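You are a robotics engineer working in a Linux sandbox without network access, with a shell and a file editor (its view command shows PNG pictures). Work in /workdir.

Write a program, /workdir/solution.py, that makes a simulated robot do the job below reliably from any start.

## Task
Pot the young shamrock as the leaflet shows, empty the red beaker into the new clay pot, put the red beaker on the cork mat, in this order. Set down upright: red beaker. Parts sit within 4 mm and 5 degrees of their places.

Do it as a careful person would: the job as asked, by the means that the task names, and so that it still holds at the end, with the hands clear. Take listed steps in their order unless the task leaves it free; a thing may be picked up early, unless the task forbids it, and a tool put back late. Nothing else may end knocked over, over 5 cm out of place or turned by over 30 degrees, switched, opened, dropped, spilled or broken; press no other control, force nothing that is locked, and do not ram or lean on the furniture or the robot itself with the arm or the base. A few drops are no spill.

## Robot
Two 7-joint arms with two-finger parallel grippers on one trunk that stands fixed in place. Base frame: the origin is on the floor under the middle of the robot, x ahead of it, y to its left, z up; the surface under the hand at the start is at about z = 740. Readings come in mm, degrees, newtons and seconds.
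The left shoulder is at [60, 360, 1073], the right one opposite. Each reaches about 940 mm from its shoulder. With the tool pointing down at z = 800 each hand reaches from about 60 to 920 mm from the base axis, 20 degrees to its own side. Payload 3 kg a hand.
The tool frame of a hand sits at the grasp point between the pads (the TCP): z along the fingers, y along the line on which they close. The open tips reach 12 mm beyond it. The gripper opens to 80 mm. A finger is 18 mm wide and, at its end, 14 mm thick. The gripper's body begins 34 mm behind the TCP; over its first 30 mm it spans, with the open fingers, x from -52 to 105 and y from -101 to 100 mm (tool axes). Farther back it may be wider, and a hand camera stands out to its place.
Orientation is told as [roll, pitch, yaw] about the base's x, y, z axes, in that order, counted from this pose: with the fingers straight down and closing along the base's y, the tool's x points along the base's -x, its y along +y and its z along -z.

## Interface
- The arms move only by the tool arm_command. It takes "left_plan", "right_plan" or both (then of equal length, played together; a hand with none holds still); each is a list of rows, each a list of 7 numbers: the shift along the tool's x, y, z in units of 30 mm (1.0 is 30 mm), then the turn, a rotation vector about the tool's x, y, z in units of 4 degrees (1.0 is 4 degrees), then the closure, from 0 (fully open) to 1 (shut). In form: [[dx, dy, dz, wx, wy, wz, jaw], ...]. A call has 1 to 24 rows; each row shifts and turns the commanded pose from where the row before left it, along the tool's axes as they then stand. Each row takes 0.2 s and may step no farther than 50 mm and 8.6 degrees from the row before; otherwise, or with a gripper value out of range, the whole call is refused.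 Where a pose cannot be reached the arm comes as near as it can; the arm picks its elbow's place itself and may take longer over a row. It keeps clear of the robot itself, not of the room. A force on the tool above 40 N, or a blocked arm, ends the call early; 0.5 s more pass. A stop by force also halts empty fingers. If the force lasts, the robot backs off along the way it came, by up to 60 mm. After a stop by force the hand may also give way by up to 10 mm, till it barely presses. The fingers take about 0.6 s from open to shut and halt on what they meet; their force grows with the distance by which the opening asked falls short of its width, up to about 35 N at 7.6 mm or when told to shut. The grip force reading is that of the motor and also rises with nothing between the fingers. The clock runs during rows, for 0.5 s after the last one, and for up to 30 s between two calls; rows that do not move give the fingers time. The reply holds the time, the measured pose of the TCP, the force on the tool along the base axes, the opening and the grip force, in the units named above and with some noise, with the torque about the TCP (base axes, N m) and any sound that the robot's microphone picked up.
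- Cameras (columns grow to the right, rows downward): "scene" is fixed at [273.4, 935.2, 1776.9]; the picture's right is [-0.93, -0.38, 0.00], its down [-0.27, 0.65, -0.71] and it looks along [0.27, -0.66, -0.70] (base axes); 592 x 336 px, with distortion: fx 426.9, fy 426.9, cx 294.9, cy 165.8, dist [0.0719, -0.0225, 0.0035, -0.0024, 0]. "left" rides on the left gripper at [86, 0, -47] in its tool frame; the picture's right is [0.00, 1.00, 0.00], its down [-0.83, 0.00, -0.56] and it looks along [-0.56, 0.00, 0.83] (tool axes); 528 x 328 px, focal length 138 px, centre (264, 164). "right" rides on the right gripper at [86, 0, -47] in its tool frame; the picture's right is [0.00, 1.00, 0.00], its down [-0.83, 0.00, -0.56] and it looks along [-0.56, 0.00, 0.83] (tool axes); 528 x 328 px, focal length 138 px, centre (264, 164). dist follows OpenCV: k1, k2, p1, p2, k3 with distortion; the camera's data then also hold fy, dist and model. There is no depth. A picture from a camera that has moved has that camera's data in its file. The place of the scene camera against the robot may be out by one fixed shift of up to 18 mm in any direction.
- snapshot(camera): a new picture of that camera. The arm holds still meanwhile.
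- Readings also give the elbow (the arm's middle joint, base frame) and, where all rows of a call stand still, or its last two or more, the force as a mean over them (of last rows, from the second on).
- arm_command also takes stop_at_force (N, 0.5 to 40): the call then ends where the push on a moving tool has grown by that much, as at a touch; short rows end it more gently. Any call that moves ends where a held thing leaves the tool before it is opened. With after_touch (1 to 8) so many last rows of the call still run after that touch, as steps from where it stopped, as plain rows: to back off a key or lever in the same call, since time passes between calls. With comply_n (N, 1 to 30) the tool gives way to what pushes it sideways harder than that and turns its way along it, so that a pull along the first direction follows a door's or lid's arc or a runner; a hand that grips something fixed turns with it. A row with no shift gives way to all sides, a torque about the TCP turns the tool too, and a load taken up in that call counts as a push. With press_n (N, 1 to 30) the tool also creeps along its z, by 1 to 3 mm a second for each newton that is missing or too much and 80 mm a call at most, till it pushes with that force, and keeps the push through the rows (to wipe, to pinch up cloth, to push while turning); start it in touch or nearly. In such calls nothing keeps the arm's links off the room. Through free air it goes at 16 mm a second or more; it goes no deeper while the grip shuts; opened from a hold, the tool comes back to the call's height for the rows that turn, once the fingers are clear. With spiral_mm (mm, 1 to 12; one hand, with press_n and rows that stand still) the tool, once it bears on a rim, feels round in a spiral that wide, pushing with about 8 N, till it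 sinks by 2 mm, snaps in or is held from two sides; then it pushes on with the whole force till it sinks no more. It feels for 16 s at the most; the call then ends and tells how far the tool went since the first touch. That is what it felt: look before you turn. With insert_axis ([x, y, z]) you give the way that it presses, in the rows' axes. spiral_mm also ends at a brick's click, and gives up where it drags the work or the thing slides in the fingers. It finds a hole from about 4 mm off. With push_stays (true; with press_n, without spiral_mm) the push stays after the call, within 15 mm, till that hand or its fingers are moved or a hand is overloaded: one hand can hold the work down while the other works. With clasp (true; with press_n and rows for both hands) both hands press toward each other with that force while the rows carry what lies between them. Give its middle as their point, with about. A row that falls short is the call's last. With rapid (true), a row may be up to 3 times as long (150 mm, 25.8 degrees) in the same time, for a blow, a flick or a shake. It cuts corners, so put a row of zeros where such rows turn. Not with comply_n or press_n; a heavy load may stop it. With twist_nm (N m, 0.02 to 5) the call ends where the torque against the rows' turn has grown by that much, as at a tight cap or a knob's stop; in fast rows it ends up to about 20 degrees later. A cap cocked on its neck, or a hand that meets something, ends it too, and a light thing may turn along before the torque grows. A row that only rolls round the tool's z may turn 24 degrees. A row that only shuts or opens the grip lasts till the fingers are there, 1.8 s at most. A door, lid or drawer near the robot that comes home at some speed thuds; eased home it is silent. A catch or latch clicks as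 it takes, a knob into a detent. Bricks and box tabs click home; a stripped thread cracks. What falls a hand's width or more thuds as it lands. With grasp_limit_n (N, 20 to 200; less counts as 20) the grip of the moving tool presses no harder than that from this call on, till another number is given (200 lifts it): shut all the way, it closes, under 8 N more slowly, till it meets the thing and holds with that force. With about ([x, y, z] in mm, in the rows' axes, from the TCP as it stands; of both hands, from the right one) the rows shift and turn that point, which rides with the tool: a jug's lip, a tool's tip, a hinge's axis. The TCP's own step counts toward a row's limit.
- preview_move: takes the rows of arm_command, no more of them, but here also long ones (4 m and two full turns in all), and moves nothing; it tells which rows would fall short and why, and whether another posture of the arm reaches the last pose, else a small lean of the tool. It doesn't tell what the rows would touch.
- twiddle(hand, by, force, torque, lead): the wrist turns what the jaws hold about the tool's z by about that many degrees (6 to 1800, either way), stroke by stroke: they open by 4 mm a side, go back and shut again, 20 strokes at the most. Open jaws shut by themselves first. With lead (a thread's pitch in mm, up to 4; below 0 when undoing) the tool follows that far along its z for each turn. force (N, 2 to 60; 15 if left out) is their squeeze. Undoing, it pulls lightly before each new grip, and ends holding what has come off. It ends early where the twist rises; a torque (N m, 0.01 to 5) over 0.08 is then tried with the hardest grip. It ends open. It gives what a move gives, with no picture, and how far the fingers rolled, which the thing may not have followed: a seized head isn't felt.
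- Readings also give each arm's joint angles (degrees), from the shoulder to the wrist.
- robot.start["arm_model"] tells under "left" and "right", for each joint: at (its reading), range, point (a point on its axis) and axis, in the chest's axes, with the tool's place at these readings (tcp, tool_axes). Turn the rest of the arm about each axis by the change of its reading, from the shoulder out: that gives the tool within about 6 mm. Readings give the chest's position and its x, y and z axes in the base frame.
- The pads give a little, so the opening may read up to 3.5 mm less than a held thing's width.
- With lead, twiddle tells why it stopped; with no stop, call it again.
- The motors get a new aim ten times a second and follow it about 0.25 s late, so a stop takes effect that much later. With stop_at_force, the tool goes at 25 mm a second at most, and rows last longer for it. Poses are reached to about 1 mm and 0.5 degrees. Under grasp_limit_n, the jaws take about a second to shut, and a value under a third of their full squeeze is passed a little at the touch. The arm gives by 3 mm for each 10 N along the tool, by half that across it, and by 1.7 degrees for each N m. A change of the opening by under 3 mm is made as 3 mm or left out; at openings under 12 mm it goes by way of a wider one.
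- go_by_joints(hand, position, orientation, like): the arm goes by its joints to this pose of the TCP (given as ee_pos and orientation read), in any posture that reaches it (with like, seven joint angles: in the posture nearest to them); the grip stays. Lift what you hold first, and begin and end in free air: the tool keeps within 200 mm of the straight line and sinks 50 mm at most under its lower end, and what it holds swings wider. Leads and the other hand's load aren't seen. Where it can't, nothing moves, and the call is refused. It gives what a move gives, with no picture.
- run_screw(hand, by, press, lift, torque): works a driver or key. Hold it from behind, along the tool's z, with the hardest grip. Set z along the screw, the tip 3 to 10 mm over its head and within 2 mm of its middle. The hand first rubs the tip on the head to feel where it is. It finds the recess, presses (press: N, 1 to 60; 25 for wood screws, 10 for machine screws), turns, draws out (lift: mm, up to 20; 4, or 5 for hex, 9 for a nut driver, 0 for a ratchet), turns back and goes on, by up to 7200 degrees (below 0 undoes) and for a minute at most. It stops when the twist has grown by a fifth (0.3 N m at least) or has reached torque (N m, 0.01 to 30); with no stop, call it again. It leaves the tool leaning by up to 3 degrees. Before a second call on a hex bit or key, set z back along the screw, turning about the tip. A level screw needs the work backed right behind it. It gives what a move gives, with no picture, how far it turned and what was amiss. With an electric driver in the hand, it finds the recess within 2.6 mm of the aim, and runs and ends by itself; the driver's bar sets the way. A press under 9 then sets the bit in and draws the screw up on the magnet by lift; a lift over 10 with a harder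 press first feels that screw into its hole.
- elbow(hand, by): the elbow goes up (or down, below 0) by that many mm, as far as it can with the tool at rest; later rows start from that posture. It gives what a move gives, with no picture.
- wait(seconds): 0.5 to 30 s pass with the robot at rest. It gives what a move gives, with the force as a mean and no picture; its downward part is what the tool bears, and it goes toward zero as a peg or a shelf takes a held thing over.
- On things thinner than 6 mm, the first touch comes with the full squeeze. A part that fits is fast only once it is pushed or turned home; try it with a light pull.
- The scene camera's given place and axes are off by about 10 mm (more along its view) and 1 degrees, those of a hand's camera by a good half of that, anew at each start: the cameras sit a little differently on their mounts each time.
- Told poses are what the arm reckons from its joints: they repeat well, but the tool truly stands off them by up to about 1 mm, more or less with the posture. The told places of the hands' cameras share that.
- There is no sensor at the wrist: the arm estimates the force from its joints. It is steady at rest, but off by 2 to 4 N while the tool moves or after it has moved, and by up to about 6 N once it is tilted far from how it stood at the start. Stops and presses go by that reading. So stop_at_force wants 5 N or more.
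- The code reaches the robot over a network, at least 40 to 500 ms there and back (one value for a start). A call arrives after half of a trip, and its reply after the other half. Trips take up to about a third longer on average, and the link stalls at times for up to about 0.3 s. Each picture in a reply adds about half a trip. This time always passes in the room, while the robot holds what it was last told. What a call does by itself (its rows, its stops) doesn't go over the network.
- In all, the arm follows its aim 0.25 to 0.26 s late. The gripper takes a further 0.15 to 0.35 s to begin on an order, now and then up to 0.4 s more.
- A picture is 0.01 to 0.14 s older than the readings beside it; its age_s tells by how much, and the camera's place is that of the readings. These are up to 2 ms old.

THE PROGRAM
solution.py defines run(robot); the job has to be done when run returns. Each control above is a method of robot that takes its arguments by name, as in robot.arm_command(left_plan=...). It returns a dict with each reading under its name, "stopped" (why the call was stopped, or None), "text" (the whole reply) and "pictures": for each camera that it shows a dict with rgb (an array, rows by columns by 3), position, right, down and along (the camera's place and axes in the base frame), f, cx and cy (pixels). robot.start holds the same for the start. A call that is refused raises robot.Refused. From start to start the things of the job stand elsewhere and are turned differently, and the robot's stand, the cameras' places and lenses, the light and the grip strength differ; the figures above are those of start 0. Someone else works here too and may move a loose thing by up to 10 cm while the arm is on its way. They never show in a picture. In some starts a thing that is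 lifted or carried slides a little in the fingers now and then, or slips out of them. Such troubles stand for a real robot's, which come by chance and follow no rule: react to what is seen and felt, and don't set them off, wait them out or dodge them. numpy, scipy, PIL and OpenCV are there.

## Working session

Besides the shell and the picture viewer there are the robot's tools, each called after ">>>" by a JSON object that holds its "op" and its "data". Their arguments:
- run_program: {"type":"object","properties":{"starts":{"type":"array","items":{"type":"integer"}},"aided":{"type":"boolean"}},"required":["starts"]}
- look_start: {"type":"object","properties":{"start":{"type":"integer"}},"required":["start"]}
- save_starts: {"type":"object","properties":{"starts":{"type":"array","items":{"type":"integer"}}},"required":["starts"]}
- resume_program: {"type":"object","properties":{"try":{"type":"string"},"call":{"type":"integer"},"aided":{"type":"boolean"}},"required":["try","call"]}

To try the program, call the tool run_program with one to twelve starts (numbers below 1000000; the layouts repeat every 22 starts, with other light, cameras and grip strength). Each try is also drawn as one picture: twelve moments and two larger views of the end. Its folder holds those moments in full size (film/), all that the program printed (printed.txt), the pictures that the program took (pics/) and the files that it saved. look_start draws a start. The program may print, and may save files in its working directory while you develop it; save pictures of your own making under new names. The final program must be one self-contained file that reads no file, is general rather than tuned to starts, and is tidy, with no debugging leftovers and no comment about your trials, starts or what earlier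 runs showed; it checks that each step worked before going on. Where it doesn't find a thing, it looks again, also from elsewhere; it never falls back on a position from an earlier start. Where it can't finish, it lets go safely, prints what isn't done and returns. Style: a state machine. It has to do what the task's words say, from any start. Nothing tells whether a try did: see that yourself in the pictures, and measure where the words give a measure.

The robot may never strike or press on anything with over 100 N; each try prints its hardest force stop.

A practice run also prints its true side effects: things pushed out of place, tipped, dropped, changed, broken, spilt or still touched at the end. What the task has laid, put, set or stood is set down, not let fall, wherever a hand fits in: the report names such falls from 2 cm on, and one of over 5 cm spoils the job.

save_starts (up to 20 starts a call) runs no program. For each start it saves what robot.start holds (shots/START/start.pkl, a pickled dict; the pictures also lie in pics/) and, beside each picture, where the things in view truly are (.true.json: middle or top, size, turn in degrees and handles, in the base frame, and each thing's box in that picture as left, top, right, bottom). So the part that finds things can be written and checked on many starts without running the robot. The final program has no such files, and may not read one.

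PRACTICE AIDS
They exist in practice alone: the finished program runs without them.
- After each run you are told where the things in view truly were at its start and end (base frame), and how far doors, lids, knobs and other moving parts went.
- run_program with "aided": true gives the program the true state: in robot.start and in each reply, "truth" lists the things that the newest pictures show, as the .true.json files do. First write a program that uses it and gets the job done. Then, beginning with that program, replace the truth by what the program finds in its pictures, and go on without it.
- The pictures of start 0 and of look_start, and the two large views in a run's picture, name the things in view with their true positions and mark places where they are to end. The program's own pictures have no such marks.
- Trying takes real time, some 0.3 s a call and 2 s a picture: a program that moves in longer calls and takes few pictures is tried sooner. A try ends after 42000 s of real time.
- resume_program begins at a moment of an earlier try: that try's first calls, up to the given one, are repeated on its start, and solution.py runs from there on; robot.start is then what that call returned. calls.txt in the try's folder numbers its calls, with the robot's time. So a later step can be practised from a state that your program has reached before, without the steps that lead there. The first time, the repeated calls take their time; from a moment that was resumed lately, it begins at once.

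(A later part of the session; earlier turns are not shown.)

```bash
cd /workdir; for d in runs/106*; do echo $d; grep -E "choose|NUDGE|SEEN|STOP|MOVED|->.*(recover|divert)|False|END|Error|block|set_down.*z747" $d/log.txt | cut -c1-170; done
```

```text
runs/106_start0
 49.3 #26 choose == saucer: saucer right grip1 cost6  (4s cpu)
 77.2 #44 choose == pot: pot left grip1 cost3  (0s cpu)
113.8 #67 choose == drainage disc: drainage disc left grip1 cost7 ASIDE [600. 120. 740.] (16s cpu)
151.7 #83    STOP arm_command stopped in row 7 (left hand): the force on the tool changed by as much as was asked; the c
158.4 #88 choose == drainage disc: drainage disc right grip5 cost8  (5s cpu)
205.4 #112 SEEN drainage disc 2.5 TRUEMISS (1.2,-1.7) z759 tilt0 TRUEMISS (-0.2,2.0) z752 tilt0
205.4 #112 choose == drainage disc: shamrock right grip2 cost5 ASIDE [ 740. -240.  740.] (1s cpu)
239.4 #134 SEEN drainage disc 2.5 TRUEMISS (1.2,-1.7) z759 tilt0 TRUEMISS (-0.2,2.0) z752 tilt0
239.4 #134 choose == coir disc: coir disc left grip1 cost5 ASIDE [600. 120. 740.] (14s cpu)
282.4 #155 choose == coir disc: coir disc right grip5 cost7  (4s cpu)
330.2 #181 SEEN coir disc 1.2 TRUEMISS (0.8,-0.8) z771 tilt0 TRUEMISS (-0.2,2.0) z752 tilt0
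330.2 #181 choose == coir disc: label right grip8 cost15  (0s cpu)
371.6 #203 NUDGE coir disc TRUEMISS (0.8,-0.8) z771 tilt0 > TRUEMISS (-0.8,0.7) z771 tilt0 way 2.2 az 148 divert TRUEMISS (-0.2,2.0) z752 tilt0
383.6 #207 confirm v61 block True s1.00/77 e(0.5,0.8,0.5) 
384.9 #209 confirm v62 block True s1.00/78 e(0.7,0.7,0.5) 
393.5 #213 set_down -> check goal z747 TRUEMISS (177.7,-46.8) z747 tilt0 
406.5 #220 SEEN coir disc 0.9 TRUEMISS (-0.8,0.7) z771 tilt0 TRUEMISS (-0.2,2.0) z752 tilt0
411.3 #222 END todo ['shamrock', 'label', 'soil', 'soil', 'beaker'] [] sauc (0.8,-0.8) z746 tilt0 pot (-0.2,2.0) z752 tilt0 drai (1.2,-1.7) z759 tilt0 coir (-0.8,0.7) z77
runs/106_start2
 54.9 #26 choose == saucer: saucer left grip1 cost7  (6s cpu)
 93.6 #48 choose == pot: pot left grip0 cost2  (0s cpu)
118.9 #64    STOP arm_command stopped in row 14 (left hand): the force on the tool changed by as much as was asked; the 
125.0 #68 choose == drainage disc: drainage disc left grip1 cost8  (3s cpu)
171.3 #91 SEEN drainage disc 1.4 TRUEMISS (-0.2,-0.9) z759 tilt0 TRUEMISS (1.9,-0.1) z752 tilt0
171.3 #91 choose == drainage disc: label left grip5 cost12  (0s cpu)
210.2 #111 NUDGE drainage disc TRUEMISS (-0.2,-0.9) z759 tilt0 > TRUEMISS (0.8,-1.0) z759 tilt0 way 2.5 az 31 divert TRUEMISS (1.9,-0.1) z752 tilt0
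214.6 #113 confirm v37 block True s1.00/156 e(0.4,-1.4,0.5) 
219.1 #115    STOP arm_command stopped in row 10 (left hand): the force on the tool changed by as much as was asked; the 
222.3 #117 set_down -> check goal z747 TRUEMISS (-175.8,1.3) z747 tilt0 
229.0 #121 SEEN drainage disc 0.5 TRUEMISS (0.8,-1.0) z759 tilt0 TRUEMISS (1.9,-0.1) z752 tilt0
229.0 #121 choose == coir disc: coir disc left grip1 cost7  (3s cpu)
258.4 #136    STOP arm_command stopped in row 9 (left hand): the held thing left the tool; the commanded pose is now the 
258.4 #136 carry -> recover 
259.7 #137    MOVED coir disc [807.0, 458.0, 768.0] [-325.  476. -732.] yaw -117.0 tilt 101 arm_command tcp [ -38. -330.  119.] -> [ -38. -330.  119.]
261.0 #138    MOVED coir disc [482.0, 934.0, 36.0] [-440. -242.   -9.] yaw 86.0 tilt 95 arm_command tcp [ 287. -806.  851.] -> [ 287. -806.  851.]
263.1 #139    MOVED coir disc [42.0, 692.0, 27.0] [ 433. -387.    0.] yaw -35.0 tilt 95 arm_command tcp [ 727. -564.  860.] -> [ 726. -564.  905.]
266.4 #140    MOVED coir disc [475.0, 305.0, 27.0] [137. 527.   0.] yaw -79.0 tilt 95 arm_command tcp [ 294. -177.  905.] -> [ 260. -240.  946.]
266.4 #141    MOVED coir disc [612.0, 832.0, 27.0] [-12.  14.   0.] yaw -2.0 tilt 95 snapshot tcp [ 123. -767.  946.] -> [-612. -832.  -27.]
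266.4 #141 examine v44 coir disc False s0.38/82 e(146.2,-742.0,816.6 t0/95) 
269.0 #142    MOVED coir disc [600.0, 846.0, 27.0] [-57.  46.   0.] yaw 196.0 tilt 95 arm_command tcp [ 135. -781.  946.] -> [  48. -702. 1050.]
272.7 #145 find v46 coir disc False 0.01 s0.20/105 e(169.2,-836.3,816.6 t0/95) 
272.7 #145 find v46 coir disc False 0.00 s0.59/22 e(81.7,-968.8,719.0 t0/95) 
310.4 #167 find v56 coir disc False 0.02 s0.39/94 e(80.0,-965.1,719.0 t0/95) 
310.4 #167 seek v56 coir disc False e(227.4,-764.3,816.6 t0/95) 
314.4 #169 END todo ['coir disc', 'shamrock', 'label', 'soil', 'soil', 'beaker'] [] sauc (0.8,-1.0) z746 tilt0 pot (1.9,-0.1) z752 tilt0 drai (0.8,-1.0) z759 tilt0 coir (
runs/106_start6
 50.0 #26 choose == saucer: stand right grip3 cost4 ASIDE [ 777. -129.  740.] (4s cpu)
 65.9 #37    STOP arm_command stopped in row 3 (right hand): the held thing left the tool; the commanded pose is now the
 65.9 #37 carry -> recover 
 72.2 #41 choose == saucer: stand right grip3 cost4 ASIDE [ 774. -129.  740.] (4s cpu)
 79.4 #42    MOVED stand [774.0, -128.0, 750.0] [-32.  59.   0.] yaw 0.0 tilt 0 arm_command tcp [-41.  70. 262.] -> [-80.  -4.  57.]
 79.4 #43 confirm v17 stand False s0.03/217 e(31.8,-59.9,0.1 y-0) 
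 79.4 #43 approach -> recover 
 86.5 #48 choose == saucer: saucer right grip0 cost6  (5s cpu)
123.9 #71 choose == pot: pot left grip0 cost2  (0s cpu)
154.7 #91 choose == drainage disc: drainage disc right grip1 cost6  (5s cpu)
203.5 #118 SEEN drainage disc 1.4 TRUEMISS (-0.8,0.1) z759 tilt0 TRUEMISS (0.3,-0.7) z752 tilt0
203.5 #118 choose == drainage disc: label right grip8 cost9  (0s cpu)
241.4 #142 NUDGE drainage disc TRUEMISS (-0.8,0.1) z759 tilt0 > TRUEMISS (1.3,-0.5) z759 tilt0 way 2.3 az -11 divert TRUEMISS (0.3,-0.7) z752 tilt0
241.4 #142 carry -> divert 
241.4 #142 carry -> divert 
241.4 #142 carry -> divert 
241.4 #142 carry -> divert 
241.4 #142 carry -> divert 
241.4 #142 carry -> divert 
250.0 #145    MOVED label [760.0, -94.0, 773.0] [ 3. -2.  0.] yaw 0.0 tilt 90 arm_command tcp [-10.   5.  32.] -> [-11.   5.  75.]
250.0 #145    MOVED drainage disc [738.0, -84.0, 765.0] [ 2. -2.  0.] yaw 0.0 tilt 0 arm_command tcp [12. -5. 40.] -> [11. -5. 83.]
254.8 #147 END todo ['drainage disc', 'coir disc', 'shamrock', 'label', 'soil', 'soil', 'beaker'] [] sauc (1.5,-1.5) z746 tilt0 pot (-2.0,0.9) z752 tilt0 drai (-1.0,1.1) 
runs/106_start7
 57.1 #26 choose == saucer: stand right grip21 cost4 ASIDE [764.  32. 740.] (8s cpu)
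 91.0 #44 choose == saucer: pot left grip1 cost2 ASIDE [620. 260. 740.] (24s cpu)
141.1 #60    STOP arm_command stopped in row 7 (left hand): the force on the tool changed by as much as was asked; the c
146.4 #64 choose == saucer: saucer left grip1 cost6  (5s cpu)
181.2 #82 choose == pot: pot right grip1 cost2  (0s cpu)
217.8 #102 choose == drainage disc: drainage disc left grip1 cost7  (5s cpu)
253.2 #119    MOVED drainage disc [780.0, 35.0, 794.0] [  3.   0. -29.] yaw 2.0 tilt 0 arm_command tcp [-1.  0. 12.] -> [-1.  0. 12.]
268.0 #126 SEEN drainage disc 2.7 TRUEMISS (0.2,2.1) z759 tilt0 TRUEMISS (-0.2,-0.9) z752 tilt0
268.0 #126 choose == drainage disc: label left grip5 cost11  (0s cpu)
314.0 #147 NUDGE drainage disc TRUEMISS (0.2,2.1) z759 tilt0 > TRUEMISS (0.2,2.1) z759 tilt0 way 4.1 az 254 divert TRUEMISS (-0.2,-0.9) z752 tilt0
314.0 #147 carry -> divert 
314.0 #147 carry -> divert 
314.0 #147 carry -> divert 
314.0 #147 carry -> divert 
314.0 #147 carry -> divert 
314.0 #147 carry -> divert 
319.3 #148    STOP arm_command stopped in row 19 (left hand): the force on the tool changed by as much as was asked; the 
322.8 #150    MOVED label [807.0, 30.0, 776.0] [-5.  1. 43.] yaw 0.0 tilt 49 arm_command tcp [-12.   2.  30.] -> [-20.   4.  74.]
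322.8 #150    MOVED pot [780.0, 35.0, 795.0] [-7.  1. 40.] yaw 0.0 tilt 6 arm_command tcp [15. -3. 11.] -> [ 7. -1. 55.]
322.8 #150    MOVED drainage disc [782.0, 35.0, 765.0] [-3.  0. 41.] yaw 0.0 tilt 6 arm_command tcp [13. -3. 41.] -> [ 5. -1. 85.]
329.0 #152    MOVED label [801.0, 31.0, 963.0] [-380.  450.  123.] yaw -171.0 tilt 39 go_by_joints tcp [-14.   2.  30.] -> [-371.  449.  157.]
329.0 #152    MOVED pot [773.0, 35.0, 979.0] [-326.  445.  128.] yaw -171.0 tilt 4 go_by_joints tcp [14. -2. 14.] -> [-343.  445.  141.]
329.0 #152    MOVED drainage disc [778.0, 35.0, 949.0] [-331.  445.  128.] yaw -171.0 tilt 4 go_by_joints tcp [ 9. -2. 44.] -> [-348.  445.  171.]
329.0 #152 END todo ['drainage disc', 'coir disc', 'shamrock', 'label', 'soil', 'soil', 'beaker'] [] sauc (-1.1,-0.7) z746 tilt0 pot (-482.4,-277.2) z1058 tilt4 drai (-48
```

```bash
cd /workdir && wc -l src/*.py && cat src/00_head.py src/10_shapes.py
```

```text
  108 src/00_head.py
  135 src/10_shapes.py
  182 src/20_arm.py
  363 src/30_eyes.py
  391 src/40_planner.py
  484 src/50_job.py
 1663 total
"""Pot the young shamrock as the leaflet shows, pour the soil in, and put the beaker on the cork mat.

The job is a state machine (class Job). It rests on a model of the things on the table (World), on the hand
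cameras that keep this model up to date (Eyes), on a planner that picks grips and paths in it (Planner), and on
the two arms (Arm). Lengths are in mm and angles in degrees, joint angles in radians. A pose is a 4 x 4 matrix in
the base frame; the pose of a thing is that of the middle of its foot.
"""
from collections import Counter, namedtuple
from itertools import product

import cv2
import numpy as np
from scipy.ndimage import map_coordinates, maximum_filter1d
from scipy.spatial.transform import Rotation

# ---------------------------------------------------------------------------------------------------- geometry

TABLE = 740.0
UP = np.array([0.0, 0.0, 1.0])
POINTING_DOWN = np.diag([-1.0, 1.0, -1.0])


def heading(azimuth):
    """The level unit vector at this azimuth."""
    return np.array([np.cos(np.radians(azimuth)), np.sin(np.radians(azimuth)), 0.0])


def bearing(vector):
    """The azimuth of a vector."""
    return np.degrees(np.arctan2(vector[1], vector[0]))


def wrapped(angle):
    return (angle + 180.0) % 360.0 - 180.0


def frame(position=(0.0, 0.0, 0.0), axes=np.eye(3)):
    pose = np.eye(4)
    pose[:3, :3], pose[:3, 3] = axes, position
    return pose


def turning(vector):
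    """The rotation matrix of a rotation vector."""
    return Rotation.from_rotvec(np.radians(vector)).as_matrix()


def upright(x=0.0, y=0.0, z=0.0, yaw=0.0):
    return frame((x, y, z), turning(UP * yaw))


def shifted(pose, offset):
    return frame(offset) @ pose


def backed(pose, distance):
    """A tool pose, drawn back along the fingers."""
    return pose @ frame((0.0, 0.0, -distance))


def inverse(pose):
    return np.linalg.inv(pose)


def place_of(pose):
    return pose[..., :3, 3]


def yaw_of(pose):
    return bearing(pose[:3, 0])


def tilt_of(pose):
    return np.degrees(np.arccos(np.clip(pose[2, 2], -1.0, 1.0)))


def apply(pose, points):
    """Points given in a frame, or in each of a stack of frames, as seen from outside."""
    return points @ np.swapaxes(pose[..., :3, :3], -1, -2) + pose[..., None, :3, 3]


def turn_between(first, second):
    """The rotation vector that leads from one pose to another, in the axes of the first."""
    return np.degrees(Rotation.from_matrix(first[:3, :3].T @ second[:3, :3]).as_rotvec())


def apart(first, second):
    """The distance and the angle between two poses."""
    return np.linalg.norm(place_of(first) - place_of(second)), np.linalg.norm(turn_between(first, second))


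def blend(first, second, share):
    return frame(place_of(first) + share * (place_of(second) - place_of(first)),
                 first[:3, :3] @ turning(share * turn_between(first, second)))


def leaning(azimuth, lean, camera_up=False):
    """Tool axes with the fingers leaning from straight down toward an azimuth; the jaws close level."""
    ahead, angle = heading(azimuth), np.radians(lean)
    along = np.sin(angle) * ahead - np.cos(angle) * UP
    camera = (np.cos(angle) * ahead + np.sin(angle) * UP) * (1 if camera_up else -1)
    return np.column_stack([camera, np.cross(along, camera), along])


def unit(vectors):
    return vectors / np.maximum(np.linalg.norm(vectors, axis=-1, keepdims=True), 1e-9)


# ------------------------------------------------------------------------------------------------------ things

def ring(radius, z, count=64):
    angles = np.linspace(0, 2 * np.pi, count, endpoint=False)
    return np.column_stack([radius * np.cos(angles), radius * np.sin(angles), np.full(count, float(z))])


def corners(box):
    """The corners of a box that is given by its spans along x, y and z."""
    return np.array(list(product(*box)), float)


def lattice(box, spacing):
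    """Points all over the faces of a box."""
    points = np.array(list(product(*(np.linspace(a, b, int(np.ceil(abs(b - a) / spacing)) + 1) for a, b in box))))
    return points[np.isclose(points[:, :, None], np.array(box)).any(axis=(1, 2))]


class Turned:
    """A round solid, given by its half section (radius, z); each hull lists the circles of a convex part of it."""
    SCALE, SIZE, FLOOR = 2, 400, 200

    def __init__(self, section, *hulls):
        section = np.array(section, float)
        solid = np.zeros((self.SIZE * self.SCALE,) * 2, np.uint8)
        cv2.fillPoly(solid, [np.rint((section + (0, self.FLOOR)) * self.SCALE).astype(np.int32)], 1)
        outside, inside = (cv2.distanceTransform(m, cv2.DIST_L2, cv2.DIST_MASK_PRECISE) for m in (1 - solid, solid))
        self.field = (outside - inside) / self.SCALE
        self.hulls = [np.vstack([ring(*circle) for circle in hull]) for hull in hulls or [section]]
        self.skin = np.vstack([ring(r, z, int(r / 2) + 1) for r, z in section])
        self.radius, self.height = section.max(axis=0)

    def distance(self, points):
        cells = np.stack([points[..., 2] + self.FLOOR, np.hypot(points[..., 0], points[..., 1])]) * self.SCALE
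        rows, columns = np.clip(np.rint(cells).astype(int), 0, len(self.field) - 1)
        return self.field[rows, columns]


class Boxes:
    """A solid made of boxes, which may all lean by one angle about x."""

    def __init__(self, *boxes, lean=0.0):
        self.boxes, self.axes = np.array(boxes, float), turning((lean, 0.0, 0.0))
        self.hulls = [lattice(box, 14) @ self.axes.T for box in boxes]
        self.skin = np.vstack(self.hulls)
        self.radius, self.height = np.hypot(*self.skin.T[:2]).max(), self.skin[:, 2].max()

    def distance(self, points):
        beyond = np.abs((points @ self.axes)[..., None, :] - self.boxes.mean(axis=2)) - np.ptp(self.boxes, axis=2) / 2
        return (np.linalg.norm(np.maximum(beyond, 0), axis=-1) + np.minimum(beyond.max(axis=-1), 0)).min(axis=-1)


class Stand(Boxes):
    """A box with a round recess."""

    def distance(self, points):
        recess = np.maximum(np.linalg.norm((points - RECESS)[..., :2], axis=-1) - 67.5, 6 - points[..., 2])
        return np.maximum(super().distance(points), -recess)


SHAPES = {
    "stand": Stand(((-87.7, 87.7), (-103.7, 103.7), (0, 20.2))),
    "saucer": Turned([(0, 0), (64.2, 0), (71.55, 26.2), (65.8, 26.2), (54.7, 4.5), (0, 4.5)]),
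    "pot": Turned([(0, 0), (47, 0), (56, 34), (66, 68.6), (69, 68.6), (70.7, 85.4), (64.5, 85.4), (42.2, 7), (0, 7)],
                  [(47, 0), (66, 68.6)], [(69, 68.6), (70.7, 85.4)]),
    "drainage disc": Turned([(0, 0), (27.7, 0), (27.7, 11), (0, 11)]),
    "coir disc": Turned([(0, 0), (27.7, 0), (27.7, 12), (0, 12)]),
    "shamrock": Turned([(0, 0), (22, 0), (27.5, 46), (48, 62), (48, 80), (42, 90), (29, 110), (16, 121), (0, 128)],
                       [(22.4, 0), (24.1, 5), (26.3, 18), (27.2, 32), (27.2, 40), (24.7, 46)]),
    "label": Boxes(((-27.7, 27.7), (-2, 2), (14, 43.4)), ((-7, 7), (-2, 2), (0, 14))),
    "block": Boxes(((-34, 34), (-25, 25), (0, 21))),
    "beaker": Turned([(0, 0), (25.8, 0), (26.7, 35), (27.6, 70), (28.5, 105), (29.4, 139.7), (27, 139.7), (23, 4), (0, 4)]),
    "mat": Boxes(((-54.8, 54.8), (-54.8, 54.8), (0, 5))),
    "leaflet": Boxes(((-210, 210), (0, 4), (0, 297)), lean=-27.0),
}

SLOT = np.array([0.0, -87.5, 21.0])
RECESS = np.array([0.0, 16.0, 0.0])
SEATS = {name: frame(RECESS + UP * height) for name, height in
         {"saucer": 6.0, "pot": 11.5, "drainage disc": 19.0, "coir disc": 31.0, "shamrock": 44.0}.items()}
SEATS["label"] = frame(SLOT - UP * 14)
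LABEL_RISE = 7.0

# The gripper in its tool frame: housing, connector, camera and the camera's stalk.
PALM = [((-20, 20), (-100, 100), (-60, -34)), ((-28, 28), (-102, 102), (-155, -60)),
        ((-52, -28), (-16, 16), (-80, -44)), ((72, 114), (-16, 16), (-82, -50)), ((28, 72), (-5, 5), (-98, -72))]
PALM_POINTS = np.vstack([lattice(box, 11 if box[2][1] > -55 else 22) for box in PALM])
LENS, GAZE = np.array([86.0, 0.0, -47.0]), np.array([-0.5633, 0.0, 0.8262])


def fingers(opening):
    """The boxes of both fingers in the tool frame."""
    sections = ((9, 14, (0, 12)), (10, 17, (-8, 0)), (10.5, 22, (-17, -8)), (10.5, 25, (-34, -17)))
    return [((-width, width), sorted((side * opening / 2, side * (opening / 2 + thickness))), span)
            for side in (1, -1) for width, thickness, span in sections]


def gripper_points(opening):
    return np.vstack([PALM_POINTS] + [lattice(box, 9) for box in fingers(opening)])


class World(dict):
    """The poses of the things, by name."""

    def without(self, *names):
        return World({name: pose for name, pose in self.items() if name not in names})

    def moved(self, name, pose):
        return World({**self, name: pose})

    def distance(self, points, limit=60.0, table=True):
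        """How far the points are from the nearest thing or the table, up to a limit."""
        flat = points.reshape(-1, 3)
        nearest = np.minimum(flat[:, 2] - TABLE, limit) if table else np.full(len(flat), limit)
        for name, pose in self.items():
            shape = SHAPES[name]
            offset, span = flat - place_of(pose), shape.radius + limit + shape.height * np.hypot(*pose[:2, 2])
            near = (offset[:, 0] ** 2 + offset[:, 1] ** 2 < span ** 2) & (offset[:, 2] < shape.height + span)
            nearest[near] = np.minimum(nearest[near], shape.distance(offset[near] @ pose[:3, :3]))
        return nearest.reshape(points.shape[:-1])

    def clearance(self, poses, points, limit=25.0, table=True):
        """For each pose, the gap that is left round the points that ride with it."""
        return np.concatenate([self.distance(apply(poses[k:k + 200], points), limit, table).min(axis=1)
                               for k in range(0, len(poses), 200)])

    def settled(self, name, pose):
        """Where a thing comes to stand if it sinks straight down from a pose."""
        heights = np.append(np.arange(pose[2, 3] + 3, TABLE, -0.5), TABLE)
        sunk = np.array([upright(*place_of(pose)[:2], z, yaw_of(pose)) for z in heights])
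        foot = SHAPES[name].skin[SHAPES[name].skin[:, 2] < 1] / 2
        blocked = self.without(name).clearance(sunk, foot, table=False) < 0
        return sunk[np.append(blocked[1:], True).argmax()]
```

```bash
cd /workdir && cat src/20_arm.py
```

```text
# -------------------------------------------------------------------------------------------------------- arms

# How far the wrist lies behind the TCP, and how far it gets from the shoulder.
HAND, REACH = 207.0, 810.0

# Balls that fill the forearm: their offsets from the wrist, sideways and toward the elbow, and their radii.
FOREARM = ((-8, 0, 55), (35, 0, 56), (72, 0, 57), (85, 60, 46), (80, 120, 44), (50, 180, 55), (0, 220, 62), (0, 300, 65))


class Chain:
    """The kinematics of one arm, for many postures at once."""

    def __init__(self, model, chest, chest_axes):
        axes, origin = np.array(chest_axes, float).T, np.array(chest, float)
        self.at = np.radians(model["at"])
        self.low, self.high = np.radians(model["range"]).T
        self.points = np.array(model["point"]) @ axes.T + origin
        self.axes = unit(np.array(model["axis"]) @ axes.T)
        self.tool = frame(axes @ model["tcp"] + origin, axes @ np.array(model["tool_axes"]).T)
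        self.cross = np.array([np.cross(np.eye(3), axis) for axis in self.axes])
        self.shoulder = self.points[0]

    def forward(self, joints):
        """The tool's poses, and a point on each joint's axis with its direction."""
        count = len(joints)
        turned, moved = np.tile(np.eye(3), (count, 1, 1)), np.zeros((count, 3))
        points, axes = np.empty((count, 7, 3)), np.empty((count, 7, 3))
        for j, cross in enumerate(self.cross):
            points[:, j], axes[:, j] = turned @ self.points[j] + moved, turned @ self.axes[j]
            angle = (joints[:, j] - self.at[j])[:, None, None]
            turned = turned @ (np.eye(3) + np.sin(angle) * cross + (1 - np.cos(angle)) * (cross @ cross))
            moved = points[:, j] - turned @ self.points[j]
        poses = np.tile(np.eye(4), (count, 1, 1))
        poses[:, :3, :3], poses[:, :3, 3] = turned, moved
        return poses @ self.tool, points, axes

    def converge(self, joints, goals, rounds):
        """Postures near the given ones that reach the goals with the elbow up, and whether they do."""
        joints = joints.copy()
        for left in range(rounds, -1, -1):
            poses, points, axes = self.forward(joints)
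            twist = Rotation.from_matrix(goals[..., :3, :3] @ np.swapaxes(poses[:, :3, :3], 1, 2)).as_rotvec()
            error = np.hstack([(place_of(goals) - place_of(poses)) / 300, twist])
            size = np.linalg.norm(error, axis=1)
            if not left:
                return joints, size < 0.004
            error *= np.minimum(1.0, 0.4 / np.maximum(size, 1e-9))[:, None]
            effect = np.concatenate([np.cross(axes, place_of(poses)[:, None] - points) / 300, axes], axis=2)
            drift = np.zeros_like(joints)
            drift[:, 2] = -0.2 * joints[:, 2] * (left > 2)
            error -= np.einsum("nj,njk->nk", drift, effect)
            normal = np.swapaxes(effect, 1, 2) @ effect + 1e-3 * np.eye(6)
            joints += drift + (effect @ np.linalg.solve(normal, error[..., None]))[..., 0]
            joints[:, :6] = np.clip(joints[:, :6], self.low[:6], self.high[:6])

    def strain(self, joints, caution):
        """How awkward postures are; infinite next to a joint's stop, a stretched elbow or a straight wrist."""
        room = np.degrees(np.minimum(joints - self.low, self.high - joints))
        room[:, 3] = np.minimum(room[:, 3], np.degrees(joints[:, 3]) - 32)
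        room[:, 5] = np.minimum(room[:, 5], np.degrees(joints[:, 5]) - 8)
        return np.where(room.min(axis=1) > 7 * caution, ((14 / np.maximum(room, 1.0)) ** 2).sum(axis=1), np.inf)

    def solve(self, goals, caution=1.0):
        """The easiest posture for each goal, and its strain."""
        wrists = np.radians([0.0, 100.0, -100.0])
        goals = np.repeat(goals, len(wrists), axis=0)
        reach = place_of(backed(goals, HAND)) - self.shoulder
        seeds = np.tile(np.radians([0.0, 20.0, 0.0, 95.0, 0.0, 85.0, 0.0]), (len(goals), 1))
        seeds[:, 0] = np.arctan2(reach[:, 1], reach[:, 0]) * self.axes[0, 2]
        seeds[:, 4] = np.resize(wrists, len(goals))
        poses, _, axes = self.forward(seeds)
        roll = np.swapaxes(poses[:, :3, :3], 1, 2) @ goals[:, :3, :3]
        sense = np.sum(axes[:, 6] * poses[:, :3, 2], axis=1)
        seeds[:, 6] = sense * np.arctan2(roll[:, 1, 0] - roll[:, 0, 1], roll[:, 0, 0] + roll[:, 1, 1])
        joints, reached = self.converge(seeds, goals, 24)
        joints[:, 6] = (joints[:, 6] - self.low[6]) % (2 * np.pi) + self.low[6]
        strain = np.where(reached, self.strain(joints, caution), np.inf).reshape(-1, len(wrists))
        best = strain.argmin(axis=1)
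        each = np.arange(len(best))
        return joints.reshape(-1, len(wrists), 7)[each, best], strain[each, best]

    def clearance(self, joints, world):
        """The gap that wrist and forearm leave in each posture; the forearm joins the wrist from one side."""
        poses, points, axes = self.forward(joints)
        elbow, wrist, aside = points[:, 3], points[:, 5], axes[:, 5]
        back = axes[:, 4] * np.sign(np.sum(axes[:, 4] * (elbow - wrist), axis=1, keepdims=True))
        balls = [(place_of(backed(poses, depth)), radius) for depth, radius in ((150, 48), (HAND, 56), (245, 50))]
        balls += [(wrist + out * aside + up * back, radius) for out, up, radius in FOREARM]
        centres, radii = zip(*balls, (elbow, 65))
        return (world.distance(np.stack(centres, axis=1), 90.0) - radii).min(axis=1)

    def trace(self, joints, poses, caution):
        """The postures on a way through these poses, and the worst strain on it."""
        postures, joints = [], joints[None]
        for pose in poses:
            joints, reached = self.converge(joints, pose, 7)
            if not reached[0]:
                return None, np.inf
            postures.append(joints[0])
        postures = np.array(postures)
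        return postures, self.strain(postures, caution).max()


class Arm:
    """One arm with its gripper. Both arms share one dict that holds the newest readings."""

    def __init__(self, robot, side, readings):
        self.robot, self.side, self.readings = robot, side, readings
        self.chain = Chain(readings["arm_model"][side], readings["chest position"], readings["chest axes"])
        self.outward = np.sign(self.chain.shoulder[1])
        self.closure, self.slipped = 0.0, False

    def read(self, name):
        return self.readings[self.side + "_" + name]

    @property
    def pose(self):
        axes = Rotation.from_euler("xyz", self.read("orientation"), degrees=True).as_matrix() @ POINTING_DOWN
        return frame(self.read("ee_pos"), axes)

    @property
    def joints(self):
        return np.radians(self.read("joint angles"))

    @property
    def opening(self):
        return self.read("opening")

    @property
    def caution(self):
        """The share of its margins that a plan keeps: with a thing already in hand, a tighter way will do."""
        return 0.3 if self.closure == 1 else 1.0

    def command(self, rows, **options):
        self.readings.update(self.robot.arm_command(**{self.side + "_plan": rows}, **options))
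        self.slipped |= "left the tool" in str(self.readings["stopped"])

    def follow(self, poses, step=30.0, turn=6.0, linger=1e-3, shake=0.0, **options):
        """Move through the poses, easing in and out. True if the tool got there.

        A row goes at most a step and a turn, and each leg lingers for at least so many rows. The tool may shake to
        and fro along its x on the way.
        """
        track = [self.pose] + list(poses)
        efforts = [max(*np.divide(apart(a, b), (step, turn)), linger) for a, b in zip(track, track[1:])]
        marks = np.concatenate([[0.0], np.cumsum(efforts)])
        calls = int(np.ceil(marks[-1] / 22))
        count = int(np.ceil(marks[-1] / calls + 1.6))
        pace = np.minimum(1.0, np.minimum(np.arange(1, count + 1), np.arange(count, 0, -1)) / 2.5)
        for call in range(calls):
            rows, last = [], self.pose
            for row, mark in enumerate((call + np.cumsum(pace) / pace.sum()) * marks[-1] / calls, 1):
                leg = min(np.searchsorted(marks, mark), len(efforts)) - 1
                pose = blend(track[leg], track[leg + 1], (mark - marks[leg]) / efforts[leg])
                pose = pose @ frame((shake * (-1) ** row * (row < count), 0.0, 0.0))
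                shift = last[:3, :3].T @ (place_of(pose) - place_of(last))
                rows.append([*(shift / 30).tolist(), *(turn_between(last, pose) / 4).tolist(), self.closure])
                last = pose
            self.command(rows, **options)
            distance, angle = apart(self.pose, last)
            if self.readings["stopped"] or distance > 5 or angle > 3:
                return False
        return True

    def swing(self, pose, joints):
        """Go by the joints to a pose, in the posture nearest to the given one. True if the tool got there."""
        angles = Rotation.from_matrix(pose[:3, :3] @ POINTING_DOWN).as_euler("xyz", degrees=True)
        try:
            self.readings.update(self.robot.go_by_joints(hand=self.side, position=place_of(pose).tolist(),
                                                         orientation=angles.tolist(),
                                                         like=np.degrees(joints).tolist()))
        except self.robot.Refused:
            return False
        distance, angle = apart(self.pose, pose)
        return distance < 8 and angle < 4

    def set_jaws(self, opening, **options):
        self.closure = float(np.clip(1 - opening / 80, 0.0, 1.0))
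        self.command([[0.0] * 6 + [self.closure]], **options)
        self.slipped = False
```

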